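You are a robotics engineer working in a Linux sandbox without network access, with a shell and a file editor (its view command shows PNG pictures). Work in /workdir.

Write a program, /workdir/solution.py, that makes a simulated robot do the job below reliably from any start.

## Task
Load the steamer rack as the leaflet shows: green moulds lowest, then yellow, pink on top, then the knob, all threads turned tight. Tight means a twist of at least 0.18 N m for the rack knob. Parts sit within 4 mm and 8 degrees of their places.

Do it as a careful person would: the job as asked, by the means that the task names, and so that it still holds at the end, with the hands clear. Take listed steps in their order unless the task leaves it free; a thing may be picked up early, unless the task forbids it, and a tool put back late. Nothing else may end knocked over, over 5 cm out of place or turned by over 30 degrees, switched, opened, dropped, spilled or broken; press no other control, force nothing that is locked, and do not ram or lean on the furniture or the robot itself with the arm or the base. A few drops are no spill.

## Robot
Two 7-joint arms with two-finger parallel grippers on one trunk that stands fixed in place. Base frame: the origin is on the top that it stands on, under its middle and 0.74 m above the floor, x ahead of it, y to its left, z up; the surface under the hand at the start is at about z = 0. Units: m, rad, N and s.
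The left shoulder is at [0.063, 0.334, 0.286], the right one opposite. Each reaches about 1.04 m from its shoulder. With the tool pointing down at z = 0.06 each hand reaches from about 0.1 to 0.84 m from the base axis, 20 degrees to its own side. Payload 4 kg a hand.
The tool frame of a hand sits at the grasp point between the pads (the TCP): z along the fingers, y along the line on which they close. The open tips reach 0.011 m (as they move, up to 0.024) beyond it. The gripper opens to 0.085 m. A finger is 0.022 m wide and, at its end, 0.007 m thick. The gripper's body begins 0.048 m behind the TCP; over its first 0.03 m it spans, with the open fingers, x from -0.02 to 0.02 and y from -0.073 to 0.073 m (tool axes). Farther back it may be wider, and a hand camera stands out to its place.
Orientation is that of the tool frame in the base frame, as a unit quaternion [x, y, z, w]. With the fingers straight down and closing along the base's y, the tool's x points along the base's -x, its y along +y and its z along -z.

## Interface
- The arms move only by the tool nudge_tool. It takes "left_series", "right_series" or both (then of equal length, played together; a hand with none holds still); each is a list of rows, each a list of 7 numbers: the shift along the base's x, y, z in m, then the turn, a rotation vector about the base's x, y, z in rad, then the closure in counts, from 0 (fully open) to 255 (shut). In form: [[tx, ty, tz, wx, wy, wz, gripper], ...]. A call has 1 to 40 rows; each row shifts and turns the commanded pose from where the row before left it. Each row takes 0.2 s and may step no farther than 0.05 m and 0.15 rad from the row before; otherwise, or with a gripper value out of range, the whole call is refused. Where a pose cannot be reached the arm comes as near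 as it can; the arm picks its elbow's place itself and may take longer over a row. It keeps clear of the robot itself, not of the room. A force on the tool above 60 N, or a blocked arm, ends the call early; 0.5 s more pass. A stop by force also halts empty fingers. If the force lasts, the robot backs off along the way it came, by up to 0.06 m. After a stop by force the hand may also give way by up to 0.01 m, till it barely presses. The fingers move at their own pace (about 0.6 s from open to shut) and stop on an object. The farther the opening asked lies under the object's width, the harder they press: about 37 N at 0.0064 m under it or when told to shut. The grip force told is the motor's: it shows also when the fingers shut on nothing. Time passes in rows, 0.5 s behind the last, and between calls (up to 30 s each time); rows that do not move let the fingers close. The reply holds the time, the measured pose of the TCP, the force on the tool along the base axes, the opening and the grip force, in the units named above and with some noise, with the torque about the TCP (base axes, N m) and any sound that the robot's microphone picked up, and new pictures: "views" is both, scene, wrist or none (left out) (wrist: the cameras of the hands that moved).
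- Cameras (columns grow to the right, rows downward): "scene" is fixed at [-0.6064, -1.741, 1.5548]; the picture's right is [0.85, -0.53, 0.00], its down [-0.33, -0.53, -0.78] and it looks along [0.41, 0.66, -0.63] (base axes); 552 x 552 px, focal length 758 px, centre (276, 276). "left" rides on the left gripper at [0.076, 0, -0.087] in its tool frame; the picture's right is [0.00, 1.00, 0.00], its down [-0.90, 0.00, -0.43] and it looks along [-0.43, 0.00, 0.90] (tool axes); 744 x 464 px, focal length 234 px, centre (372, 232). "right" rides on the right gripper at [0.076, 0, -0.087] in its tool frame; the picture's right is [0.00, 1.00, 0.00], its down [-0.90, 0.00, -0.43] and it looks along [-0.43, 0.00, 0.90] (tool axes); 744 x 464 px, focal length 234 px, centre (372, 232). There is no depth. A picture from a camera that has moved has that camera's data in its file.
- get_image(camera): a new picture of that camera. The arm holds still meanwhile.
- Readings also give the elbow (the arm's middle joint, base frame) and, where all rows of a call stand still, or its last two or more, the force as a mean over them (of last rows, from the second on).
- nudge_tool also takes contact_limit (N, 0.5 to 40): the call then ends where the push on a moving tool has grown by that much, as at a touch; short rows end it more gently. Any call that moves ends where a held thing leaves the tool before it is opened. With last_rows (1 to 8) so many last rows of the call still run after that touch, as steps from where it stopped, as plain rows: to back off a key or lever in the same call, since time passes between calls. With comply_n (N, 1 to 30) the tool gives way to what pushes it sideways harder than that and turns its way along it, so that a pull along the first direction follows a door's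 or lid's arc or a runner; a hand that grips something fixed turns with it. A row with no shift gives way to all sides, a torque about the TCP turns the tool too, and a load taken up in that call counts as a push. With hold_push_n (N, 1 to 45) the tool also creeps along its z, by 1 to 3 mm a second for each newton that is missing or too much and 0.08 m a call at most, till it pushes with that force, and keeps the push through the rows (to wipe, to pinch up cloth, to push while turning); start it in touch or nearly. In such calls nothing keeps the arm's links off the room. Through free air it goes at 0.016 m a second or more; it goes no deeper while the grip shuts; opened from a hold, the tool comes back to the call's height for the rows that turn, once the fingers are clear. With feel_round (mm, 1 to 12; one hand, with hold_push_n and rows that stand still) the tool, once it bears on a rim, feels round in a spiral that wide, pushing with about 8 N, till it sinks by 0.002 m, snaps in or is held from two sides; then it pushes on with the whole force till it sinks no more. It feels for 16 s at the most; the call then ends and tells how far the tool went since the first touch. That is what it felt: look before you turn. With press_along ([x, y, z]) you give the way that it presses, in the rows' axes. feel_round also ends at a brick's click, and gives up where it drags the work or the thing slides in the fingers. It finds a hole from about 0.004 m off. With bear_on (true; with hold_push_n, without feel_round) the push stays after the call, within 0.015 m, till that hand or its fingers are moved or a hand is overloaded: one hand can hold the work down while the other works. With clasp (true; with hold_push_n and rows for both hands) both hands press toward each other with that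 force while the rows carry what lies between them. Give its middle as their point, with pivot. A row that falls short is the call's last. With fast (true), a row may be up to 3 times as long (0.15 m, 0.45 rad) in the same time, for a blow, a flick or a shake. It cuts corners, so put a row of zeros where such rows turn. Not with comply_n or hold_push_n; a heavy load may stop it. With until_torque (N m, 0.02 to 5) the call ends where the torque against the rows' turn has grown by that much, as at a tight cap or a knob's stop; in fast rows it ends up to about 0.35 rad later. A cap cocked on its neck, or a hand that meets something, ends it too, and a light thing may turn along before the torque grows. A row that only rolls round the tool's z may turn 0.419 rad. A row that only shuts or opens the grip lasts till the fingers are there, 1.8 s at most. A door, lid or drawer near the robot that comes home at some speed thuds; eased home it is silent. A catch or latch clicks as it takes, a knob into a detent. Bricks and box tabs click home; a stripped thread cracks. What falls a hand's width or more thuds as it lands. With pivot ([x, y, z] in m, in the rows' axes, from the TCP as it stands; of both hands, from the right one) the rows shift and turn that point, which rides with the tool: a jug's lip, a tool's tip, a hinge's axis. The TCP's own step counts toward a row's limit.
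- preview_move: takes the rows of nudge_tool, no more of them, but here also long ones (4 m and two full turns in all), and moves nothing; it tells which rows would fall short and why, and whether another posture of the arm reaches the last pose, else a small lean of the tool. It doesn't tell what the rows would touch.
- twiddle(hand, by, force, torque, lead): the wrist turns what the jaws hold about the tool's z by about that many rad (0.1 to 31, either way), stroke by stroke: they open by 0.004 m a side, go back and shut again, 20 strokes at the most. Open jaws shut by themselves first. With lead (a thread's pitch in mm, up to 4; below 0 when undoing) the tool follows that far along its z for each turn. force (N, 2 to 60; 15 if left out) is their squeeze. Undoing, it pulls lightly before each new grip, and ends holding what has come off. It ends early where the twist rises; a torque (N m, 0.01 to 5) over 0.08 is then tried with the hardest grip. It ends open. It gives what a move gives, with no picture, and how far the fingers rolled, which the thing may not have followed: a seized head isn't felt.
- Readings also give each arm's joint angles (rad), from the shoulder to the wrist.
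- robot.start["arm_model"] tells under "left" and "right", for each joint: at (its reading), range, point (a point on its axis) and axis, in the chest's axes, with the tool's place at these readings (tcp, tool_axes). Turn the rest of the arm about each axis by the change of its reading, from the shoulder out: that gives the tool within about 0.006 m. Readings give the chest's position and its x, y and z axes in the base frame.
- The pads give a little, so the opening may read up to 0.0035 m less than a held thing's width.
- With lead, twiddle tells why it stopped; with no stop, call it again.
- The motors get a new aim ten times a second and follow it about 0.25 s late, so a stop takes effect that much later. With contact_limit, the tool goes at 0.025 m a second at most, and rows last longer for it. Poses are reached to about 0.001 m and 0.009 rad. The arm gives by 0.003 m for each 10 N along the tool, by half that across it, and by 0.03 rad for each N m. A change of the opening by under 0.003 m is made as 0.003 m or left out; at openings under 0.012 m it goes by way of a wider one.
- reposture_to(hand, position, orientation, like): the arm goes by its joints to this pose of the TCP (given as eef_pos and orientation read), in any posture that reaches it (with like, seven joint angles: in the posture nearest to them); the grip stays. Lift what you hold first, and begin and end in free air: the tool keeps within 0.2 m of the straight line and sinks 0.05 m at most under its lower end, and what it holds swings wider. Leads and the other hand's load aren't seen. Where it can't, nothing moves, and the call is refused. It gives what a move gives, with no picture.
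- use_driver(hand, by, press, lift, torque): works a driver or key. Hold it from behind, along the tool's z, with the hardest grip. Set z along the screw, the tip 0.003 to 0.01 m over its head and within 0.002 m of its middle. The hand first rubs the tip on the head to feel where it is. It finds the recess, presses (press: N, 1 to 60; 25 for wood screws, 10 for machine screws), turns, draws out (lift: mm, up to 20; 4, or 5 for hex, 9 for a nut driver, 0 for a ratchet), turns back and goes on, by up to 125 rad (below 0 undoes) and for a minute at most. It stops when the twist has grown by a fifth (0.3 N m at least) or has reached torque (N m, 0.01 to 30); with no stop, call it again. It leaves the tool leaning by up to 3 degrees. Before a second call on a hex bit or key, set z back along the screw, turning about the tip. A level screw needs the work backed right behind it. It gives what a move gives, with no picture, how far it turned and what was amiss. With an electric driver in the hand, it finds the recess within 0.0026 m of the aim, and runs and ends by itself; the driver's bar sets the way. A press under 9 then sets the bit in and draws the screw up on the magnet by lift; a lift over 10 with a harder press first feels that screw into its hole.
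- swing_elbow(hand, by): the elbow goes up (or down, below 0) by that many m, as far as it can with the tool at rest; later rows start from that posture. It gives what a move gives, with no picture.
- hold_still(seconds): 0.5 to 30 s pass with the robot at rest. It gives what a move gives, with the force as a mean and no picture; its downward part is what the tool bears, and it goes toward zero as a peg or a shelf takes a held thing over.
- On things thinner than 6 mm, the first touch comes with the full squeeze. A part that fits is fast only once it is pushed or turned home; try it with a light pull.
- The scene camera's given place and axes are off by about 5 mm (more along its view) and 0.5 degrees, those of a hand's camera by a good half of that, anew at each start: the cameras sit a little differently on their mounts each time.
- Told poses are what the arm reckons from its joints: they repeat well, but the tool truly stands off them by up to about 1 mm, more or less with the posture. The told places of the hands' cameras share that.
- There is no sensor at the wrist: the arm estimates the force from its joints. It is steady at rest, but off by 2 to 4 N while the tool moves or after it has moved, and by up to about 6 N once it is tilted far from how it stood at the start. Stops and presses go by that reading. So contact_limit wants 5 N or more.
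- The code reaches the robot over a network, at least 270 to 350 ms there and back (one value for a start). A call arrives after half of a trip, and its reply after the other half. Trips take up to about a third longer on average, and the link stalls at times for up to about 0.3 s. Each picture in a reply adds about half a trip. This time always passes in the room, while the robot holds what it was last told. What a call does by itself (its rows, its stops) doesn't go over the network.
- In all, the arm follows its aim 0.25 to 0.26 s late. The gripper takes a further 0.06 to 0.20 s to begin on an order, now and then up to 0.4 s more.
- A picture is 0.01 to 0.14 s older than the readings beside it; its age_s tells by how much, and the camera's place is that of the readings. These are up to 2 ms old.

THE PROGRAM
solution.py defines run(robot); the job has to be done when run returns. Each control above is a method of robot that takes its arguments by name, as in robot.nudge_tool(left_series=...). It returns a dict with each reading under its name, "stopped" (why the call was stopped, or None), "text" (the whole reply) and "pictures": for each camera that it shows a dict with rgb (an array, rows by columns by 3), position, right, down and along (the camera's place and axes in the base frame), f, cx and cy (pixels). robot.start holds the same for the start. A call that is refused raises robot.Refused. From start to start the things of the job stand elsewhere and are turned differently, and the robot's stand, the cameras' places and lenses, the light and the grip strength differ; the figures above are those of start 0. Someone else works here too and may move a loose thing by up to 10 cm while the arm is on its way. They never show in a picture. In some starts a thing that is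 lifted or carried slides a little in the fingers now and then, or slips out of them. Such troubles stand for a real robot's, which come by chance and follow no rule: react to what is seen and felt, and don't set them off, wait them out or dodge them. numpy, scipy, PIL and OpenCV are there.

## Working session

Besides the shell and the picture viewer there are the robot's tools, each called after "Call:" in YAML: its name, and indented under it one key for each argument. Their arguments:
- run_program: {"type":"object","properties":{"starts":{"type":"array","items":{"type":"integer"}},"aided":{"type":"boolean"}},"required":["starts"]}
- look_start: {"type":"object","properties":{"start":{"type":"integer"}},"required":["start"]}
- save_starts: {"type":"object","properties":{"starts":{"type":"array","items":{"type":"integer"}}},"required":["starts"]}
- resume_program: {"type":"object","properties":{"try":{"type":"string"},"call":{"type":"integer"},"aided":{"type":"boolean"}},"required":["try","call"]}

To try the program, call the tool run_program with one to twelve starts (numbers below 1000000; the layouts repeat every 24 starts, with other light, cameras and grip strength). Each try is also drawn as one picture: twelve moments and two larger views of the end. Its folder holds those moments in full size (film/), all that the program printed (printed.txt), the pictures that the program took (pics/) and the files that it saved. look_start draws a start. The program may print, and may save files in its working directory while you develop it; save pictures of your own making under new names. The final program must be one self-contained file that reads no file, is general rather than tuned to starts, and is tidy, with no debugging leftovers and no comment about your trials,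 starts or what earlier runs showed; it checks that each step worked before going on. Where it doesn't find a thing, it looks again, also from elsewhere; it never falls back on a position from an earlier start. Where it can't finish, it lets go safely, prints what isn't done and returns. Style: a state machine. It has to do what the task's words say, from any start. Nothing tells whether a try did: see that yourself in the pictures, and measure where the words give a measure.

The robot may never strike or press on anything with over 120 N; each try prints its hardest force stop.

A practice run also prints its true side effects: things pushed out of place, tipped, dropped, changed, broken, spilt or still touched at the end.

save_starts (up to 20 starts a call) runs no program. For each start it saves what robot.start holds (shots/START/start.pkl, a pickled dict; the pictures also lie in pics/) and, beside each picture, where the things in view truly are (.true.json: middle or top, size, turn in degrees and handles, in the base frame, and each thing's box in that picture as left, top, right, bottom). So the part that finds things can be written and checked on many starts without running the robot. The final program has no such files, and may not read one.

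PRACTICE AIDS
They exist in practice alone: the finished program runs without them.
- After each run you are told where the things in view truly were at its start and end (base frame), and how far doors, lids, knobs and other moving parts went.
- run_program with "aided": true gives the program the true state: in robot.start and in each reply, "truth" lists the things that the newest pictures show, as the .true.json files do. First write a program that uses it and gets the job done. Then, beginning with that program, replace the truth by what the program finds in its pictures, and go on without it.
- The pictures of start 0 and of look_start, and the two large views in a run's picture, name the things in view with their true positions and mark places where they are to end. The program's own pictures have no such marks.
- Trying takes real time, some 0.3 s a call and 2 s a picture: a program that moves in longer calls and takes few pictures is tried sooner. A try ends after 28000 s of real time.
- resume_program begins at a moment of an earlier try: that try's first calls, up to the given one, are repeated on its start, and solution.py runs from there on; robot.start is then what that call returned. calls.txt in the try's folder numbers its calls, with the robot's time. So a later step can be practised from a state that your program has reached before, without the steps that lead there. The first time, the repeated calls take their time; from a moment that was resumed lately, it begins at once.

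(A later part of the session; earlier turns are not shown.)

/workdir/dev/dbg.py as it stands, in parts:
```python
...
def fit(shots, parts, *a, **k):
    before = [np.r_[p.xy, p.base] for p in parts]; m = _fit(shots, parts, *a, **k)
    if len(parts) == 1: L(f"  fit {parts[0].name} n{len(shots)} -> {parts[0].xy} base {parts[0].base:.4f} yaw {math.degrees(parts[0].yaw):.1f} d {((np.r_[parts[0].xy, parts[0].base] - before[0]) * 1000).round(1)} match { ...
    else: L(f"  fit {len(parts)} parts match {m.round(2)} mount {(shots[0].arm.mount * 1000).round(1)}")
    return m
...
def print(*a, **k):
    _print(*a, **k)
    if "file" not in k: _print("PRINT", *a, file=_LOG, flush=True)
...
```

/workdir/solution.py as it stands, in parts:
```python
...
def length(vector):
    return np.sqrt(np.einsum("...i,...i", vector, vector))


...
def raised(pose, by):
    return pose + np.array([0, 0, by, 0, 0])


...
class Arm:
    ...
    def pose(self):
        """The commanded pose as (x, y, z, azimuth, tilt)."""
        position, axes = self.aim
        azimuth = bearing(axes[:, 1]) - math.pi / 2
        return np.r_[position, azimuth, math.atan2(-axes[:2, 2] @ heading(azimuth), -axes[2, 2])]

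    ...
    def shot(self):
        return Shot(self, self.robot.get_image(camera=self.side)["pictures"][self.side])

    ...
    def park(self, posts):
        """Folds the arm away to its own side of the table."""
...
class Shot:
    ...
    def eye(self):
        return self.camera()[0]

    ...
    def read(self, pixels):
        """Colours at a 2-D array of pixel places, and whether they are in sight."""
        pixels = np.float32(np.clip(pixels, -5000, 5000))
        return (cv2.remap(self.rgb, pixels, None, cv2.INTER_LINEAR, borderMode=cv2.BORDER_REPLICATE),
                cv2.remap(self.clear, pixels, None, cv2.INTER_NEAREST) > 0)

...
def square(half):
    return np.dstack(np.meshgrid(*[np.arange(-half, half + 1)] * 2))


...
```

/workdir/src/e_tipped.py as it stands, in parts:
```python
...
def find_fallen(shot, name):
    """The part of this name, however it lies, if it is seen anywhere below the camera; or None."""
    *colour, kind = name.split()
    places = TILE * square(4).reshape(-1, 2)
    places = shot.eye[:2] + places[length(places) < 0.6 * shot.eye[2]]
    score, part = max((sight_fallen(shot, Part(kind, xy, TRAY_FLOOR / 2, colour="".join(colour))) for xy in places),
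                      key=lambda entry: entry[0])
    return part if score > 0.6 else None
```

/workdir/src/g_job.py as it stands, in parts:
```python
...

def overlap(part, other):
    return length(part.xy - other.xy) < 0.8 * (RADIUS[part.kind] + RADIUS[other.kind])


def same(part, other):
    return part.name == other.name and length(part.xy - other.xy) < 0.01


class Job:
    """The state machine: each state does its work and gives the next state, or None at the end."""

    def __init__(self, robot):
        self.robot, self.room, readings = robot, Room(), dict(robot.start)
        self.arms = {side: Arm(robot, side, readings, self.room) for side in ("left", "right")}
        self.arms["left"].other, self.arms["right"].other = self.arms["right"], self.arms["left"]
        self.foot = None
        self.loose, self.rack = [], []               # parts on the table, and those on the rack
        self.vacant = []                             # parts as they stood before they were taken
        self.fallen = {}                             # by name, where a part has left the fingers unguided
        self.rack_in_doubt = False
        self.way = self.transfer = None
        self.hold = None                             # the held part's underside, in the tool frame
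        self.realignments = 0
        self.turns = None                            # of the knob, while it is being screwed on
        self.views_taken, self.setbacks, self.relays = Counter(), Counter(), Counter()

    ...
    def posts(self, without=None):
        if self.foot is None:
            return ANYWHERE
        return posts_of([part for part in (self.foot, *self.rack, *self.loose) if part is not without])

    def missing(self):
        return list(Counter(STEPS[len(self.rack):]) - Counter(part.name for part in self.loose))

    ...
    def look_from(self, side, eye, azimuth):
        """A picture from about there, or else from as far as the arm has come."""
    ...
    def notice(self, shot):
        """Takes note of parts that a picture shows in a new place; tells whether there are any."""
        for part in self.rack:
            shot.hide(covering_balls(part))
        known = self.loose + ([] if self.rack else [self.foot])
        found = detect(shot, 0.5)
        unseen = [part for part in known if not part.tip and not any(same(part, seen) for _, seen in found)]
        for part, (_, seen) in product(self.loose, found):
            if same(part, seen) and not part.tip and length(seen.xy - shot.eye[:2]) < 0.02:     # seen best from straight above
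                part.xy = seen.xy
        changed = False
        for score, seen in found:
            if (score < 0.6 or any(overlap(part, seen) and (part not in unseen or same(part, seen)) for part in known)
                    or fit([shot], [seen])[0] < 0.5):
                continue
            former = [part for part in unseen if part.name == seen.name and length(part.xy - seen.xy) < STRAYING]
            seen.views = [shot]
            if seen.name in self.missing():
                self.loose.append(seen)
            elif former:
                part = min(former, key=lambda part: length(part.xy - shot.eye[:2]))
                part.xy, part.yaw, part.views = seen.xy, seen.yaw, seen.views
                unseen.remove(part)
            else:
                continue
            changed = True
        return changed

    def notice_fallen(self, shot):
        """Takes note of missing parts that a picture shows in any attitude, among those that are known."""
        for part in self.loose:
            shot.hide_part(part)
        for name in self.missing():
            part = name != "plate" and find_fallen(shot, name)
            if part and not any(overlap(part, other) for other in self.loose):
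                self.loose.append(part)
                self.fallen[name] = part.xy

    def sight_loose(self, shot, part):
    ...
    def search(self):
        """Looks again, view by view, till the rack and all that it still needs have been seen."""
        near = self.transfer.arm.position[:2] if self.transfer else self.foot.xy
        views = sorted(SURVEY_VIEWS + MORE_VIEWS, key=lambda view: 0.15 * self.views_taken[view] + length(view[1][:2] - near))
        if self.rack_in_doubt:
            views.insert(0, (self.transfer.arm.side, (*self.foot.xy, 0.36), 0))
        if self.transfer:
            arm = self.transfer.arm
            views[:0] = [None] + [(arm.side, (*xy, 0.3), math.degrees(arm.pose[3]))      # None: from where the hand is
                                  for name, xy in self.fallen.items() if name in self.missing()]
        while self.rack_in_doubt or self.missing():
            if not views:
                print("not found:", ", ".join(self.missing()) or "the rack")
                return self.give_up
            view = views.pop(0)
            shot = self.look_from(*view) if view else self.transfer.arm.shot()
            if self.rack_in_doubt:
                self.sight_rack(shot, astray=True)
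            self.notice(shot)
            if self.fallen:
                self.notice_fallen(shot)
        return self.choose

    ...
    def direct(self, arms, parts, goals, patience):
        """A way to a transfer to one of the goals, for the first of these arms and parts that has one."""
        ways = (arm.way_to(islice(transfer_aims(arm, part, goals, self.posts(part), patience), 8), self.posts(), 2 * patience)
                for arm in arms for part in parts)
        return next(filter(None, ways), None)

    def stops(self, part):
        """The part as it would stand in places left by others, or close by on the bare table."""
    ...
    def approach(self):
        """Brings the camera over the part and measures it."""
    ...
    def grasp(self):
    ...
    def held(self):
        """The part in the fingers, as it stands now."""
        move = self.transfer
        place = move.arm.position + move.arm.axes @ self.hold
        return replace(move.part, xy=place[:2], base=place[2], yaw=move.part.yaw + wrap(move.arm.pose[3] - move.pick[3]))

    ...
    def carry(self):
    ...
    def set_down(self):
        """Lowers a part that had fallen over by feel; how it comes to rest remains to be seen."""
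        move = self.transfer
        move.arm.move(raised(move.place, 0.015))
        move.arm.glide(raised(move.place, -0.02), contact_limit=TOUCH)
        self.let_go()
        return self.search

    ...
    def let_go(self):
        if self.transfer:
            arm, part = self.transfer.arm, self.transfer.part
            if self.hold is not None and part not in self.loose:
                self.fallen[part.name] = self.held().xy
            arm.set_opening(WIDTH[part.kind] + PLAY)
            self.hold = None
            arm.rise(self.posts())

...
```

```bash
cd /workdir; grep -E "^PRINT|^!!|FALLEN|LOOSE|  plan |set_down|shot s" runs/034_start20/log.txt | cut -c1-170 | awk '/shot s/{printf "%s ",$3; next}{print}' | head -150
```

```text
s001 s002 s003 s004 s005 s006 s007 !!  approach Trouble('the knob is not where it was')
PRINT trouble knob the knob is not where it was
s008 s009 s010 s011 s012 s013 s014 s015 s016 s017 s018 s019 s020 PRINT not found: knob
s021 == set_down (rack 0)
s022   FALLEN knob None
s023   FALLEN knob None
s024   FALLEN knob None
s025 PRINT laid [('spacer', array([0.395, 0.383]), 0, 0), ('spacer', array([0.26 , 0.368]), 0, 0)]
s026 !!  approach Trouble('the green mould is not where it was')
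PRINT trouble green mould the green mould is not where it was
s027   FALLEN green mould None
s028   FALLEN green mould None
s029   FALLEN green mould (array([ 0.2101, -0.1539]), 0, 0)
s030   LOOSE green mould [ 0.3079 -0.2412] 0 0 -> None
!!  approach Trouble('the green mould is not where it was')
PRINT trouble green mould the green mould is not where it was
s031   FALLEN green mould None
s032   FALLEN green mould (array([ 0.3084, -0.2411]), 0, 0)
s033   LOOSE green mould [ 0.3858 -0.3191] 0 0 -> None
!!  approach Trouble('the green mould is not where it was')
PRINT trouble green mould the green mould is not where it was
s034   FALLEN green mould None
s035   FALLEN green mould (array([ 0.386 , -0.3194]), 0, 0)
PRINT no way yellow mould
PRINT no way yellow mould
PRINT no way yellow mould
  plan left plate [0.2583 0.2012] -> [0.261  0.0041] az -45->-145 tilt 38 cost 0.65 legs 3 cpu 2.2
s036 s037 s038 s039 s040   plan right green mould [ 0.2101 -0.1539] -> [0.3037 0.0215] az 0->-15 tilt 20 cost 0.38 legs 5 cpu 1.3
s041   LOOSE green mould [ 0.2101 -0.1539] 0 0 -> (array([ 0.2111, -0.1551]), 0, 0)
s042 s043   plan right green mould [ 0.3084 -0.2411] -> [ 0.2536 -0.0399] az -45->-60 tilt 20 cost 0.33 legs 3 cpu 0.9
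s044   LOOSE green mould [ 0.3084 -0.2411] 0 0 -> (array([ 0.3081, -0.2412]), 0, 0)
!!  grasp Trouble('the green mould is not in the fingers')
PRINT grasp: the green mould is not in the fingers
s045   FALLEN green mould (array([ 0.3322, -0.2609]), 0, 0)
  plan right green mould [ 0.3322 -0.2609] -> [ 0.2536 -0.0399] az 30->-60 tilt 10 cost 0.49 legs 2 cpu 0.8
s046   LOOSE green mould [ 0.3322 -0.2609] 0 0 -> (array([ 0.3318, -0.2602]), 0, 0)
s047 s048   plan right green mould [ 0.386  -0.3194] -> [0.2256 0.0349] az 120->180 tilt 10 cost 0.56 legs 5 cpu 0.6
s049   LOOSE green mould [ 0.386  -0.3194] 0 0 -> (array([ 0.386 , -0.3185]), 0, 0)
s050 s051 s052   plan left spacer [0.3947 0.3832] -> [0.2606 0.0044] az -45->-105 tilt 38 cost 0.78 legs 2 cpu 0.4
s053   LOOSE spacer [0.3947 0.3832] 0 0 -> (array([0.3943, 0.3821]), 0, 0)
s054 s055   plan left plate [0.3995 0.2832] -> [0.2608 0.0039] az -60->-158 tilt 38 cost 0.55 legs 3 cpu 0.3
s056 s057 s058   plan right yellow mould [ 0.0963 -0.2252] -> [0.3045 0.0171] az 45->15 tilt 40 cost 1.21 legs 9 cpu 1.4
s059 s060 s061   plan right yellow mould [ 0.3081 -0.163 ] -> [0.2273 0.0365] az -30->-30 tilt 10 cost 0.51 legs 2 cpu 0.6
s062 s063 s064   plan right yellow mould [ 0.4065 -0.242 ] -> [ 0.2515 -0.0406] az -120->-75 tilt 10 cost 0.33 legs 3 cpu 0.5
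s065 s066 s067 !!  choose Trouble('no way was found to bring a spacer to the rack')
PRINT choose: no way was found to bring a spacer to the rack
s068   FALLEN spacer None
PRINT looking round: the right arm finds no way to where it should stand
s069   FALLEN spacer None
s070   FALLEN spacer None
s071   FALLEN spacer None
s072   FALLEN spacer None
s073   FALLEN spacer None
s074   FALLEN spacer None
s075   FALLEN spacer None
s076   FALLEN spacer None
s077   FALLEN spacer None
s078   FALLEN spacer None
s079   FALLEN spacer None
s080   FALLEN spacer None
s081   FALLEN spacer None
PRINT not found: spacer
PRINT Not done: spacer, plate, pink mould, pink mould, pink mould, knob
```

```bash
cd /workdir; grep -E "^PRINT|^!!|FALLEN|LOOSE|  plan |set_down|shot s" runs/034_start7/log.txt | grep -v "FALLEN.*None" | cut -c1-170 | awk '/shot s/{printf "%s ",$3; next}{print}' | head -90
```

```text
s001 s002 s003 s004 s005 s006 s007 !!  approach Trouble('the knob is not where it was')
PRINT trouble knob the knob is not where it was
s008 s009 s010 s011 s012 s013 s014 s015 s016 s017 s018 s019 s020 PRINT not found: knob
PRINT no way spacer
s021 !!  approach Trouble('the spacer is not where it was')
PRINT trouble spacer the spacer is not where it was
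s022 s023 s024 s025 s026 s027 s028 s029 s030 s031 s032 s033 s034 PRINT not found: spacer, knob
s035 !!  approach Trouble('the green mould is not where it was')
PRINT trouble green mould the green mould is not where it was
s036 s037 s038 s039 s040 s041 s042 s043 s044 s045 s046 s047 s048 PRINT not found: green mould, spacer, knob
s049 !!  approach Trouble('the green mould is not where it was')
PRINT trouble green mould the green mould is not where it was
s050 s051 s052 s053 s054 s055 s056 s057 s058 s059 s060 s061 s062 PRINT not found: green mould, spacer, knob
PRINT no way green mould
s063 == set_down (rack 0)
s064   FALLEN yellow mould (array([ 0.2031, -0.3264]), 90, 90)
s065 s066 s067 s068 s069 s070 s071 s072 s073 s074 s075 s076 PRINT laid [('yellow mould', array([ 0.358, -0.161]), 0, 0), ('yellow mould', array([ 0.435, -0.239]), 0, 0), ('yellow mould', array([ 0.203, -0.326]), 90, 90)]
PRINT no way yellow mould
  plan left plate [0.308  0.2043] -> [0.4051 0.0021] az -90->-90 tilt 38 cost 0.71 legs 4 cpu 2.1
s077 s078 s079   plan right green mould [ 0.2796 -0.1614] -> [0.382  0.0418] az 60->75 tilt 10 cost 0.61 legs 4 cpu 2.3
s080 s081 s082   plan right green mould [ 0.3576 -0.2391] -> [0.4506 0.001 ] az 30->45 tilt 10 cost 0.30 legs 2 cpu 0.9
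s083 s084 s085   plan right green mould [ 0.4513 -0.31  ] -> [ 0.3811 -0.0381] az 120->195 tilt 10 cost 0.26 legs 2 cpu 0.5
s086 s087 s088 s089   plan left spacer [0.5024 0.4964] -> [0.4046 0.0017] az -60->-120 tilt 38 cost 0.69 legs 3 cpu 0.5
s090 s091 s092   plan left plate [0.4485 0.2865] -> [0.4038 0.0018] az -105->-106 tilt 38 cost 0.47 legs 3 cpu 0.3
s093 s094 s095   plan right yellow mould [ 0.3576 -0.1611] -> [0.4499 0.0008] az 150->165 tilt 10 cost 0.38 legs 4 cpu 1.3
s096   LOOSE yellow mould [ 0.3575 -0.162 ] 0 0 -> (array([ 0.3576, -0.1617]), 0, 0)
s097 s098   plan right yellow mould [ 0.4355 -0.239 ] -> [0.381  0.0409] az 135->165 tilt 10 cost 0.24 legs 2 cpu 0.9
s099   LOOSE yellow mould [ 0.436  -0.2394] 0 0 -> (array([ 0.4358, -0.2394]), 0, 0)
s100 s101   plan left yellow mould [ 0.2031 -0.3264] -> [ 0.3576 -0.1617] az 90->180 tilt 50 cost 0.80 legs 8 cpu 1.8
s102   LOOSE yellow mould [ 0.2031 -0.3264] 90 90 -> (array([ 0.2039, -0.3264]), 90, 90)
== set_down (rack 8)
s103   FALLEN yellow mould (array([ 0.3586, -0.1664]), 90, -180)
  plan right yellow mould [ 0.3586 -0.1664] -> [ 0.3576 -0.1617] az 0->-75 tilt 0 cost 0.61 legs 8 cpu 0.7
s104   LOOSE yellow mould [ 0.3586 -0.1664] 90 -180 -> (array([ 0.3609, -0.1656]), 90, -180)
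== set_down (rack 8)
s105   plan right yellow mould [ 0.3642 -0.1813] -> [ 0.3807 -0.0391] az -90->-75 tilt 10 cost 0.25 legs 2 cpu 0.5
s106   LOOSE yellow mould [ 0.3641 -0.181 ] 0 0 -> (array([ 0.3642, -0.1809]), 0, 0)
s107 s108   plan left spacer [0.3591 0.5419] -> [0.4037 0.0014] az -75->-150 tilt 38 cost 1.02 legs 2 cpu 0.6
s109 s110 s111 s112   plan left plate [0.3076 0.3685] -> [0.4039 0.0018] az -75->-196 tilt 38 cost 1.01 legs 3 cpu 0.3
s113 s114 s115   plan right pink mould [ 0.2716 -0.2342] -> [0.4495 0.0015] az -15->0 tilt 20 cost 0.43 legs 5 cpu 1.6
s116 s117 s118   plan right pink mould [ 0.3575 -0.3174] -> [ 0.3792 -0.0381] az -30->15 tilt 10 cost 0.29 legs 3 cpu 1.1
s119 s120 s121   plan right pink mould [ 0.4548 -0.1535] -> [0.3815 0.0421] az -120->-90 tilt 10 cost 0.34 legs 4 cpu 0.7
s122 s123 s124   plan left knob [0.4635 0.1677] -> [0.4038 0.002 ] az -180->-90 tilt 0 cost 1.47 legs 3 cpu 1.1
s125 s126 PRINT The rack is loaded and its knob is tight.
```

```bash
cd /workdir; export OMP_NUM_THREADS=1; python3 - <<'EOF'
s=open('src/g_job.py').read()
s=s.replace('''        self.fallen = {}                             # by name, where a part has left the fingers unguided
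''','''        self.fallen = {}                             # for the names of parts that may lie anyhow, a view of that place
''')
s=s.replace('''            if (score < 0.6 or any(overlap(part, seen) and (part not in unseen or same(part, seen)) for part in known)
                    or fit([shot], [seen])[0] < 0.5):
                continue
''','''            taken = any(overlap(part, seen) and (part not in unseen or same(part, seen) or is_hub(seen, part)) for part in known)
            if score < 0.6 or taken or fit([shot], [seen])[0] < 0.5:
                continue
''')
s=s.replace('''class Job:
''','''def is_hub(part, plate):
    """Whether what looks like a spacer is a plate's hub."""
    return (part.kind, plate.kind) == ("spacer", "plate") and length(part.xy - plate.xy) < 0.02


class Job:
''')
s=s.replace('''                self.fallen[name] = part.xy
''','''                self.fallen[name] = view_over(shot.arm, part)
''')
s=s.replace('''                self.fallen[part.name] = self.held().xy
''','''                self.fallen[part.name] = view_over(arm, self.held())
''')
s=s.replace('''def overlap(part, other):''','''def view_over(arm, part):
    return arm.side, (*part.xy, 0.3), math.degrees(arm.pose[3])


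def overlap(part, other):''')
s=s.replace('''            arm = self.transfer.arm
            views[:0] = [None] + [(arm.side, (*xy, 0.3), math.degrees(arm.pose[3]))      # None: from where the hand is
                                  for name, xy in self.fallen.items() if name in self.missing()]
''','''            views[:0] = [None] + [self.fallen[name] for name in self.missing() if name in self.fallen]
''')
s=s.replace('''            shot = self.look_from(*view) if view else self.transfer.arm.shot()
''','''            shot = self.look_from(*view) if view else self.transfer.arm.shot()      # first from where the hand is
''')
open('src/g_job.py','w').write(s)
s=open('src/e_tipped.py').read()
s=s.replace("TILE * square(4).reshape","TILE * square(6).reshape").replace("< 0.6 * shot.eye[2]]","< 0.85 * shot.eye[2]]")
open('src/e_tipped.py','w').write(s)
EOF
cat > dev/e15.py <<'EOF'

def lay(job, part, tip):
    arms = [job.arms[s] for s in (("right", "left") if part.kind == "mould" else ("left", "right"))]
    arms[1].park(job.posts())
    global look_pose
    lp = look_pose; look_pose = lambda p, g: raised(g, .08)
    try:
        job.way = job.direct(arms[:1], [part], [replace(s, tip=tip) for s in [part, *job.stops(part)]], 30)
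        if not job.way: print("no way", part.name); return False
        job.transfer = job.way.aim.purpose
        job.sight_loose = lambda shot, p: p
        job.notice = lambda shot: False
        job.approach(); job.grasp(); job.carry(); job.set_down()
    finally:
        job.__dict__.pop("notice", None); job.__dict__.pop("sight_loose", None); look_pose = lp
    job.search()
    print("laid", [(p.name, p.xy.round(3), round(math.degrees(p.tip)), round(math.degrees(p.yaw))) for p in job.loose if p.name == part.name])
    return True

_survey = Job.survey
def survey(job):
    _survey(job); job.search()
    for name in ("knob", "spacer", "green mould", "yellow mould"):
        for part in sorted((p for p in job.loose if p.name == name), key=lambda p: -p.xy[0]):
            try:
                if lay(job, part, math.pi / 2): break
            except Trouble as e:
                print("trouble", part.name, e); job.let_go(); job.search()
    for part in [p for p in job.loose if p.name in ("yellow mould", "knob") and p.lying]:
        part.yaw += math.pi
        try:
            if not lay(job, part, math.pi): part.yaw -= math.pi
        except Trouble as e:
            print("trouble", part.name, e); job.let_go(); job.search()
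    return job.search
Job.survey = survey
EOF
cat src/*.py dev/dbg.py dev/e15.py > solution.py; python3 -c "import solution"
```

```text
(no output)
```

Call:
run_program:
  starts: [20,4,1]
  aided: true

```text
start 20: the program ran to its end; ended at 1191 s after 234 calls; force stops 0; side effects: none; picture: runs/035_start20/film.png
truly, at the start (base frame, m): steamer rack foot middle [0.261, 0.006, 0.081], turned 17.0 degrees; steamer plate middle [0.258, 0.367, 0.014], turned -90.0 degrees; green cake mould middle [0.308, -0.24, 0.021], turned -90.0 degrees; green cake mould middle [0.386, -0.318, 0.021], turned -90.0 degrees; rack spacer middle [0.279, 0.511, 0.013], turned 95.0 degrees; steamer plate middle [0.258, 0.203, 0.014], turned -90.0 degrees; yellow cake mould middle [0.308, -0.162, 0.021], turned -90.0 degrees; yellow cake mould middle [0.407, -0.241, 0.021], turned -129.0 degrees; rack spacer middle [0.394, 0.384, 0.017], turned 87.0 degrees; steamer plate middle [0.399, 0.285, 0.014], turned -90.0 degrees; pink cake mould middle [0.23, -0.24, 0.021], turned -90.0 degrees; pink cake mould middle [0.308, -0.318, 0.021], turned -90.0 degrees; pink cake mould middle [0.386, -0.162, 0.021], turned -90.0 degrees; rack knob middle [0.384, 0.162, 0.024], turned -9.0 degrees; steamer leaflet middle [0.562, -0.32, 0.133], turned -91.0 degrees; mould tray middle [0.308, -0.24, 0.007], turned -90.0 degrees
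truly, at the end (base frame, m): steamer rack foot middle [0.175, 0.026, 0.081], turned 16.0 degrees; steamer plate middle [0.258, 0.367, 0.014], turned -90.0 degrees; green cake mould middle [0.155, 0.067, 0.036], turned -27.0 degrees; green cake mould middle [0.307, -0.231, 0.03], turned 0.0 degrees; rack spacer middle [0.279, 0.511, 0.013], turned 95.0 degrees; steamer plate middle [0.175, 0.025, 0.044], turned -96.0 degrees; yellow cake mould middle [0.083, -0.244, 0.026], turned -15.0 degrees; yellow cake mould middle [0.308, -0.162, 0.021], turned -90.0 degrees; yellow cake mould middle [0.407, -0.241, 0.021], turned -129.0 degrees; rack spacer middle [0.392, 0.39, 0.014], turned 15.0 degrees; steamer plate middle [0.399, 0.285, 0.014], turned -90.0 degrees; pink cake mould middle [0.23, -0.24, 0.021], turned -90.0 degrees; pink cake mould middle [0.308, -0.318, 0.021], turned -90.0 degrees; pink cake mould middle [0.386, -0.162, 0.021], turned -90.0 degrees; rack knob middle [0.384, 0.156, 0.024], turned -80.0 degrees; red tea towel middle [0.297, -0.475, 0.018], its own corners [[0.359, -0.415, 0.001], [0.391, -0.461, 0.001], [0.2, -0.561, 0.001], [0.229, -0.359, 0.01]], 24% lying open
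laid [('knob', array([0.384, 0.162]), 85, -90)]
laid [('spacer', array([0.278, 0.514]), 0, 0), ('spacer', array([0.392, 0.389]), 90, -75)]
laid [('green mould', array([ 0.211, -0.154]), 0, 0), ('green mould', array([ 0.308, -0.241]), 0, 0), ('green mould', array([ 0.385, -0.312]), 90, -90)]
no way yellow mould
no way yellow mould
laid [('yellow mould', array([ 0.308, -0.163]), 0, 0), ('yellow mould', array([ 0.406, -0.242]), 0, 0), ('yellow mould', array([ 0.084, -0.239]), 90, 75)]
laid [('knob', array([0.383, 0.154]), 180, 0)]
no way yellow mould
choose: no way was found to bring a green mould to the rack
choose: no way was found to bring a green mould to the rack
choose: no way was found to bring a green mould to the rack
choose: no way was found to bring a green mould to the rack
choose: no way was found to bring a green mould to the rack
choose: no way was found to bring a green mould to the rack
choose: no way was found to bring a green mould to the rack
choose: no way was found to bring a green mould to the rack
choose: no way was found to bring a green mould to the rack
Not done: green mould, spacer, plate, yellow mould, yellow mould, yellow mould, spacer, plate, pink mould, pink mould, pink mould, knob

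start 4: the program ran to its end; ended at 1396 s after 231 calls; force stops 0; side effects: none; picture: runs/035_start4/film.png
truly, at the start (base frame, m): steamer rack foot middle [0.3, -0.139, 0.081], turned -94.0 degrees; steamer plate middle [0.251, 0.221, 0.014], turned -89.0 degrees; green cake mould middle [0.308, -0.39, 0.021], turned -90.0 degrees; green cake mould middle [0.216, -0.288, 0.021], turned 11.0 degrees; green cake mould middle [0.386, -0.468, 0.021], turned -90.0 degrees; rack spacer middle [0.406, 0.29, 0.017], turned 124.0 degrees; steamer plate middle [0.253, 0.057, 0.014], turned -89.0 degrees; yellow cake mould middle [0.063, -0.492, 0.017], turned -8.0 degrees; yellow cake mould middle [0.308, -0.312, 0.021], turned -90.0 degrees; yellow cake mould middle [0.386, -0.39, 0.021], turned -90.0 degrees; rack spacer middle [0.346, 0.354, 0.013], turned 1.0 degrees; steamer plate middle [0.393, 0.14, 0.014], turned -89.0 degrees; pink cake mould middle [0.23, -0.39, 0.021], turned -90.0 degrees; pink cake mould middle [0.308, -0.468, 0.021], turned -90.0 degrees; pink cake mould middle [0.386, -0.312, 0.021], turned -90.0 degrees; rack knob middle [0.425, -0.129, 0.02], turned 108.0 degrees
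truly, at the end (base frame, m): steamer rack foot middle [0.3, -0.139, 0.081], turned -94.0 degrees; steamer plate middle [0.251, 0.221, 0.014], turned -89.0 degrees; green cake mould middle [0.276, -0.1, 0.036], turned -31.0 degrees; green cake mould middle [0.126, -0.246, 0.026], turned -135.0 degrees; green cake mould middle [0.345, -0.139, 0.036], turned -10.0 degrees; rack spacer middle [0.403, 0.298, 0.02], turned 50.0 degrees; steamer plate middle [0.3, -0.14, 0.044], turned -90.0 degrees; yellow cake mould middle [0.063, -0.492, 0.017], turned -8.0 degrees; yellow cake mould middle [0.308, -0.312, 0.021], turned -90.0 degrees; yellow cake mould middle [0.387, -0.374, 0.03], turned 0.0 degrees; rack spacer middle [0.346, 0.354, 0.013], turned 1.0 degrees; steamer plate middle [0.393, 0.14, 0.014], turned -89.0 degrees; pink cake mould middle [0.23, -0.39, 0.021], turned -90.0 degrees; pink cake mould middle [0.308, -0.468, 0.021], turned -90.0 degrees; pink cake mould middle [0.386, -0.312, 0.021], turned -90.0 degrees; rack knob middle [0.423, -0.132, 0.02], turned -166.0 degrees
laid [('knob', array([ 0.421, -0.134]), 85, 60)]
laid [('spacer', array([0.345, 0.352]), 0, 0), ('spacer', array([0.403, 0.296]), 90, -105)]
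trouble green mould the right hand did not arrive: stopped in row 3 (right hand): the held thing left the tool; the commanded pose is now the measured one
no way green mould
laid [('green mould', array([ 0.307, -0.39 ]), 0, 0), ('green mould', array([ 0.377, -0.461]), 0, 0), ('green mould', array([ 0.131, -0.253]), 90, -45)]
laid [('yellow mould', array([ 0.307, -0.312]), 0, 0), ('yellow mould', array([ 0.07, -0.49]), 0, 0), ('yellow mould', array([ 0.385, -0.382]), 90, -90)]
laid [('knob', array([ 0.422, -0.134]), 180, 0)]
no way yellow mould
choose: no way was found to bring a green mould to the rack
choose: no way was found to bring a green mould to the rack
choose: no way was found to bring a green mould to the rack
choose: no way was found to bring a green mould to the rack
choose: no way was found to bring a green mould to the rack
choose: no way was found to bring a green mould to the rack
choose: no way was found to bring a green mould to the rack
choose: no way was found to bring a green mould to the rack
choose: no way was found to bring a green mould to the rack
Not done: green mould, spacer, plate, yellow mould, yellow mould, yellow mould, spacer, plate, pink mould, pink mould, pink mould, knob

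start 1: the program ran to its end; ended at 1314 s after 509 calls; force stops 0; side effects: none; picture: runs/035_start1/film.png
truly, at the start (base frame, m): steamer rack foot middle [0.193, -0.212, 0.081], turned 100.0 degrees; steamer plate middle [0.196, 0.164, 0.014], turned -90.0 degrees; green cake mould middle [0.258, -0.44, 0.021], turned -90.0 degrees; green cake mould middle [0.186, -0.341, 0.021], turned -92.0 degrees; green cake mould middle [0.336, -0.518, 0.021], turned -90.0 degrees; rack spacer middle [0.409, 0.287, 0.013], turned -148.0 degrees; steamer plate middle [0.196, 0.0, 0.014], turned -90.0 degrees; yellow cake mould middle [0.18, -0.518, 0.021], turned -90.0 degrees; yellow cake mould middle [0.258, -0.362, 0.021], turned -90.0 degrees; yellow cake mould middle [0.336, -0.44, 0.021], turned -90.0 degrees; rack spacer middle [0.32, 0.287, 0.013], turned -126.0 degrees; steamer plate middle [0.337, 0.082, 0.014], turned -90.0 degrees; pink cake mould middle [-0.012, -0.425, 0.017], turned 56.0 degrees; pink cake mould middle [0.258, -0.518, 0.021], turned -90.0 degrees; pink cake mould middle [0.336, -0.362, 0.021], turned -90.0 degrees; rack knob middle [0.372, -0.223, 0.02], turned 148.0 degrees
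truly, at the end (base frame, m): steamer rack foot middle [0.192, -0.213, 0.081], turned 100.0 degrees; steamer plate middle [0.193, -0.213, 0.136], turned -74.0 degrees; steamer plate middle [0.192, -0.213, 0.044], turned -72.0 degrees; steamer plate middle [0.192, -0.213, 0.09], turned 166.0 degrees; pink cake mould middle [0.237, -0.2, 0.128], turned -139.0 degrees; pink cake mould middle [0.16, -0.182, 0.128], turned -32.0 degrees; pink cake mould middle [0.182, -0.257, 0.128], turned -2.0 degrees; rack knob middle [0.192, -0.213, 0.166], turned -115.0 degrees; red tea towel middle [0.247, -0.675, 0.018], its own corners [[0.303, -0.617, 0.001], [0.34, -0.661, 0.001], [0.15, -0.761, 0.001], [0.179, -0.559, 0.01]], 24% lying open; mould tray middle [0.258, -0.44, 0.007], turned -90.0 degrees; rack tray middle [0.266, 0.082, 0.007], turned -90.0 degrees; steamer leaflet middle [0.516, -0.561, 0.133], turned -87.0 degrees
trouble knob the knob is not in the fingers
laid [('spacer', array([0.32 , 0.286]), 0, 0), ('spacer', array([ 0.365, -0.236]), 90, -120)]
trouble green mould the right arm has no room to go on
no way green mould
no way green mould
laid [('yellow mould', array([ 0.257, -0.362]), 0, 0), ('yellow mould', array([ 0.179, -0.518]), 0, 0), ('yellow mould', array([ 0.334, -0.431]), 90, -90)]
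no way yellow mould
The rack is loaded and its knob is tight.
```

```bash
cd /workdir; for d in 035_start20 035_start4 035_start1; do echo "=== $d"; grep -E "^PRINT|^!!|FALLEN|LOOSE|  plan |set_down|shot s|NOTICED" runs/$d/log.txt | grep -v "^PRINT choose" | cut -c1-150 | awk '/shot s/{printf "%s ",$3; next}{print}' | head -62; done
```

```text
=== 035_start20
s001 s002 s003 s004 s005 s006 s007 == set_down (rack 0)
s008   FALLEN knob (array([0.384 , 0.1619]), 85, -90)
PRINT laid [('knob', array([0.384, 0.162]), 85, -90)]
s009 == set_down (rack 0)
s010   FALLEN spacer (array([0.3917, 0.3893]), 90, -75)
PRINT laid [('spacer', array([0.278, 0.514]), 0, 0), ('spacer', array([0.392, 0.389]), 90, -75)]
s011 == set_down (rack 0)
s012   FALLEN green mould (array([ 0.3851, -0.3117]), 90, -90)
PRINT laid [('green mould', array([ 0.211, -0.154]), 0, 0), ('green mould', array([ 0.308, -0.241]), 0, 0), ('green mould', array([ 0.385, -0.312]), 9
PRINT no way yellow mould
PRINT no way yellow mould
s013 == set_down (rack 0)
s014   FALLEN yellow mould (array([ 0.0844, -0.2389]), 90, 75)
PRINT laid [('yellow mould', array([ 0.308, -0.163]), 0, 0), ('yellow mould', array([ 0.406, -0.242]), 0, 0), ('yellow mould', array([ 0.084, -0.239])
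s015 == set_down (rack 0)
s016   FALLEN knob None
s017   NOTICED [('foot', [0.174, 0.024]), ('plate', [0.399, 0.283]), ('plate', [0.258, 0.201]), ('yellow mould', [0.308, -0.163]), ('pink mould', [0.387, -
  FALLEN knob (array([0.3833, 0.1544]), 180, 0)
PRINT laid [('knob', array([0.383, 0.154]), 180, 0)]
PRINT no way yellow mould
  plan left plate [0.2582 0.2012] -> [0.1742 0.024 ] az -60->-60 tilt 38 cost 0.87 legs 3 cpu 2.2
s018 s019 s020   plan right green mould [ 0.2114 -0.1545] -> [0.2206 0.0186] az 30->30 tilt 20 cost 0.38 legs 4 cpu 1.0
s021   LOOSE green mould [ 0.2119 -0.1547] 0 0 -> (array([ 0.2115, -0.1546]), 0, 0)
s022 s023   plan right green mould [ 0.3081 -0.2411] -> [0.1559 0.0666] az 15->75 tilt 10 cost 0.32 legs 3 cpu 0.9
s024   LOOSE green mould [ 0.3081 -0.2406] 0 0 -> (array([ 0.3082, -0.2404]), 0, 0)
s025 s026   plan right green mould [ 0.3851 -0.3117] -> [ 0.3082 -0.2404] az 90->90 tilt 20 cost 2.50 legs 5 cpu 1.6
s027   LOOSE green mould [ 0.3851 -0.3117] 90 -90 -> (array([ 0.3851, -0.3117]), 90, -90)
== set_down (rack 3)
s028   FALLEN green mould (array([ 0.3066, -0.2406]), 90, -90)
!!  choose Trouble('no way was found to bring a green mould to the rack')
s029   FALLEN green mould None
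s030   FALLEN green mould (array([ 0.3069, -0.241 ]), 90, -90)
!!  choose Trouble('no way was found to bring a green mould to the rack')
s031   FALLEN green mould None
s032   FALLEN green mould (array([ 0.3066, -0.2408]), 90, -90)
!!  choose Trouble('no way was found to bring a green mould to the rack')
s033   FALLEN green mould None
s034   FALLEN green mould (array([ 0.3063, -0.2415]), 90, -90)
!!  choose Trouble('no way was found to bring a green mould to the rack')
s035   FALLEN green mould None
s036   FALLEN green mould (array([ 0.3072, -0.2415]), 90, -90)
!!  choose Trouble('no way was found to bring a green mould to the rack')
s037   FALLEN green mould None
s038   FALLEN green mould (array([ 0.3065, -0.2409]), 90, -90)
!!  choose Trouble('no way was found to bring a green mould to the rack')
s039   FALLEN green mould None
s040   FALLEN green mould (array([ 0.3065, -0.2409]), 90, -90)
!!  choose Trouble('no way was found to bring a green mould to the rack')
s041   FALLEN green mould None
s042   FALLEN green mould (array([ 0.3067, -0.2407]), 90, -90)
!!  choose Trouble('no way was found to bring a green mould to the rack')
s043   FALLEN green mould None
s044   FALLEN green mould (array([ 0.3063, -0.2408]), 90, -90)
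!!  choose Trouble('no way was found to bring a green mould to the rack')
PRINT Not done: green mould, spacer, plate, yellow mould, yellow mould, yellow mould, spacer, plate, pink mould, pink mould, pink mould, knob
=== 035_start4
s001 s002 s003 s004 s005 s006 s007 == set_down (rack 0)
s008   FALLEN knob (array([ 0.4206, -0.1336]), 85, 60)
PRINT laid [('knob', array([ 0.421, -0.134]), 85, 60)]
s009 == set_down (rack 0)
s010   FALLEN spacer (array([0.4029, 0.2965]), 90, -105)
PRINT laid [('spacer', array([0.345, 0.352]), 0, 0), ('spacer', array([0.403, 0.296]), 90, -105)]
s011 !!  carry Trouble('the right hand did not arrive: stopped in row 3 (right hand): the held thing left the tool; the commanded pose is now the measured 
PRINT trouble green mould the right hand did not arrive: stopped in row 3 (right hand): the held thing left the tool; the commanded pose is now the me
s012   NOTICED [('foot', [0.299, -0.141]), ('plate', [0.392, 0.139]), ('plate', [0.252, 0.055]), ('plate', [0.25, 0.219]), ('green mould', [0.307, -0.39]),
PRINT no way green mould
s013 == set_down (rack 0)
s014   FALLEN green mould None
s015   FALLEN green mould (array([ 0.1309, -0.2528]), 90, -45)
PRINT laid [('green mould', array([ 0.307, -0.39 ]), 0, 0), ('green mould', array([ 0.377, -0.461]), 0, 0), ('green mould', array([ 0.131, -0.253]), 9
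s016 == set_down (rack 0)
s017   FALLEN yellow mould (array([ 0.3848, -0.3824]), 90, -90)
PRINT laid [('yellow mould', array([ 0.307, -0.312]), 0, 0), ('yellow mould', array([ 0.07, -0.49]), 0, 0), ('yellow mould', array([ 0.385, -0.382]), 
s018 == set_down (rack 0)
s019   FALLEN knob None
s020   FALLEN knob None
s021   FALLEN knob (array([ 0.4224, -0.134 ]), 180, 0)
PRINT laid [('knob', array([ 0.422, -0.134]), 180, 0)]
PRINT no way yellow mould
  plan left plate [0.2519 0.0552] -> [ 0.2987 -0.1408] az 0->-1 tilt 38 cost 0.92 legs 7 cpu 5.7
s022 s023 s024   plan right green mould [ 0.3073 -0.3904] -> [ 0.2758 -0.1007] az 30->90 tilt 20 cost 1.34 legs 10 cpu 3.1
s025   LOOSE green mould [ 0.307 -0.392] 0 0 -> (array([ 0.3072, -0.392 ]), 0, 0)
s026 s027   plan right green mould [ 0.377  -0.4615] -> [ 0.3458 -0.1407] az -45->45 tilt 10 cost 0.48 legs 4 cpu 0.8
s028   LOOSE green mould [ 0.3765 -0.4626] 0 0 -> (array([ 0.3764, -0.4628]), 0, 0)
s029 s030 !!  choose Trouble('no way was found to bring a green mould to the rack')
s031   FALLEN green mould None
s032   FALLEN green mould (array([ 0.1319, -0.2542]), 90, -45)
!!  choose Trouble('no way was found to bring a green mould to the rack')
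s033   FALLEN green mould None
s034   FALLEN green mould (array([ 0.1311, -0.2531]), 90, -45)
!!  choose Trouble('no way was found to bring a green mould to the rack')
s035   FALLEN green mould None
s036   FALLEN green mould (array([ 0.1314, -0.2539]), 90, -45)
!!  choose Trouble('no way was found to bring a green mould to the rack')
s037   FALLEN green mould None
s038   FALLEN green mould (array([ 0.1313, -0.2531]), 90, -45)
!!  choose Trouble('no way was found to bring a green mould to the rack')
s039   FALLEN green mould None
s040   FALLEN green mould (array([ 0.1311, -0.2534]), 90, -45)
!!  choose Trouble('no way was found to bring a green mould to the rack')
s041   FALLEN green mould None
s042   FALLEN green mould (array([ 0.131 , -0.2539]), 90, -45)
!!  choose Trouble('no way was found to bring a green mould to the rack')
s043   FALLEN green mould None
s044   FALLEN green mould (array([ 0.1316, -0.2539]), 90, -45)
!!  choose Trouble('no way was found to bring a green mould to the rack')
s045   FALLEN green mould None
s046   FALLEN green mould (array([ 0.1307, -0.2532]), 90, -45)
!!  choose Trouble('no way was found to bring a green mould to the rack')
PRINT Not done: green mould, spacer, plate, yellow mould, yellow mould, yellow mould, spacer, plate, pink mould, pink mould, pink mould, knob
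=== 035_start1
s001 s002 s003 s004 s005 s006 s007 !!  grasp Trouble('the knob is not in the fingers')
PRINT trouble knob the knob is not in the fingers
s008   FALLEN knob None
s009   NOTICED [('foot', [0.191, -0.213]), ('plate', [0.336, 0.081]), ('spacer', [0.408, 0.286]), ('plate', [0.195, -0.001]), ('spacer', [0.32, 0.286]), ('
s010 == set_down (rack 0)
s011   FALLEN spacer (array([ 0.3649, -0.2361]), 90, -120)
PRINT laid [('spacer', array([0.32 , 0.286]), 0, 0), ('spacer', array([ 0.365, -0.236]), 90, -120)]
!!  approach Trouble('the right arm has no room to go on')
PRINT trouble green mould the right arm has no room to go on
PRINT no way green mould
PRINT no way green mould
s012 == set_down (rack 0)
s013   FALLEN yellow mould (array([ 0.334 , -0.4311]), 90, -90)
PRINT laid [('yellow mould', array([ 0.257, -0.362]), 0, 0), ('yellow mould', array([ 0.179, -0.518]), 0, 0), ('yellow mould', array([ 0.334, -0.431])
PRINT no way yellow mould
  plan left plate [ 0.195  -0.0008] -> [ 0.1912 -0.213 ] az 0->20 tilt 38 cost 1.55 legs 10 cpu 13.2
s014 s015 s016   plan right green mould [ 0.1851 -0.3411] -> [ 0.2358 -0.198 ] az -30->15 tilt 40 cost 0.45 legs 3 cpu 1.2
s017 s018 s019   plan right green mould [ 0.257 -0.44 ] -> [ 0.1833 -0.2589] az -120->-60 tilt 50 cost 1.44 legs 5 cpu 0.7
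s020 s021 s022   plan right green mould [ 0.3348 -0.5181] -> [ 0.1567 -0.1816] az -135->-240 tilt 30 cost 1.49 legs 3 cpu 1.3
s023 s024 s025   plan left spacer [0.3198 0.2856] -> [ 0.1935 -0.2129] az -75->-240 tilt 38 cost 0.85 legs 5 cpu 1.5
s026   LOOSE spacer [0.3192 0.2853] 0 0 -> (array([0.3192, 0.2851]), 0, 0)
s027 s028   plan left plate [0.3363 0.0811] -> [ 0.1923 -0.2119] az -135->-237 tilt 38 cost 0.95 legs 6 cpu 2.8
s029 s030 s031   plan right yellow mould [ 0.2572 -0.3621] -> [ 0.2363 -0.1978] az 0->45 tilt 20 cost 0.31 legs 3 cpu 1.2
s032   LOOSE yellow mould [ 0.2574 -0.363 ] 0 0 -> (array([ 0.2571, -0.363 ]), 0, 0)
s033 s034   plan right yellow mould [ 0.1791 -0.518 ] -> [ 0.1588 -0.1811] az -30->90 tilt 20 cost 0.55 legs 3 cpu 0.8
s035   LOOSE yellow mould [ 0.1786 -0.5193] 0 0 -> (array([ 0.1789, -0.519 ]), 0, 0)
s036 s037   plan right yellow mould [ 0.334  -0.4311] -> [ 0.1962 -0.0014] az 90->315 tilt -30 cost 1.27 legs 9 cpu 1.1
s038   LOOSE yellow mould [ 0.334  -0.4311] 90 -90 -> (array([ 0.3351, -0.4288]), 90, -90)
== set_down (rack 8)
s039   NOTICED [('foot', [0.192, -0.212]), ('pink mould', [0.335, -0.362]), ('plate', [0.195, 0.163]), ('pink mould', [0.257, -0.518]), ('pink mould', [-0.
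  plan right yellow mould [ 0.1967 -0.0049] -> [ 0.1836 -0.257 ] az -30->-60 tilt 50 cost 0.91 legs 2 cpu 0.4
s040   LOOSE yellow mould [ 0.1965 -0.0034] 0 0 -> (array([ 0.1967, -0.0038]), 0, 0)
s041 s042   plan left spacer [ 0.3649 -0.2361] -> [0.3192 0.2851] az -120->-75 tilt -30 cost 0.21 legs 4 cpu 0.7
s043   LOOSE spacer [ 0.3649 -0.2361] 90 -120 -> (array([ 0.3638, -0.2367]), 90, -120)
== set_down (rack 9)
s044   NOTICED [('foot', [0.192, -0.212]), ('pink mould', [0.335, -0.362]), ('plate', [0.195, 0.163]), ('pink mould', [0.257, -0.518]), ('pink mould', [-0.
  plan left spacer [0.3169 0.2876] -> [ 0.1921 -0.2115] az -90->-210 tilt 38 cost 0.82 legs 2 cpu 0.2
s045   LOOSE spacer [0.3159 0.2879] 0 0 -> (array([0.3163, 0.2883]), 0, 0)
s046 s047   plan left plate [0.1952 0.1634] -> [ 0.1919 -0.212 ] az -30->-13 tilt 38 cost 1.40 legs 7 cpu 3.7
s048 s049 s050   plan right pink mould [-0.0098 -0.4243] -> [ 0.2375 -0.2001] az -135->30 tilt 50 cost 1.03 legs 4 cpu 8.6
s051 s052 s053   plan right pink mould [ 0.2568 -0.5182] -> [ 0.1586 -0.1823] az -60->0 tilt 20 cost 0.68 legs 3 cpu 0.9
s054 s055 s056   plan right pink mould [ 0.3348 -0.3621] -> [ 0.1825 -0.258 ] az -60->30 tilt 20 cost 0.59 legs 3 cpu 0.6
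s057 s058 s059   plan left knob [ 0.3072 -0.1638] -> [ 0.1932 -0.2132] az -15->105 tilt 0 cost 0.63 legs 3 cpu 0.6
s060   LOOSE knob [ 0.3083 -0.1647] 0 0 -> (array([ 0.3075, -0.1638]), 0, 0)
s061 PRINT The rack is loaded and its knob is tight.
```

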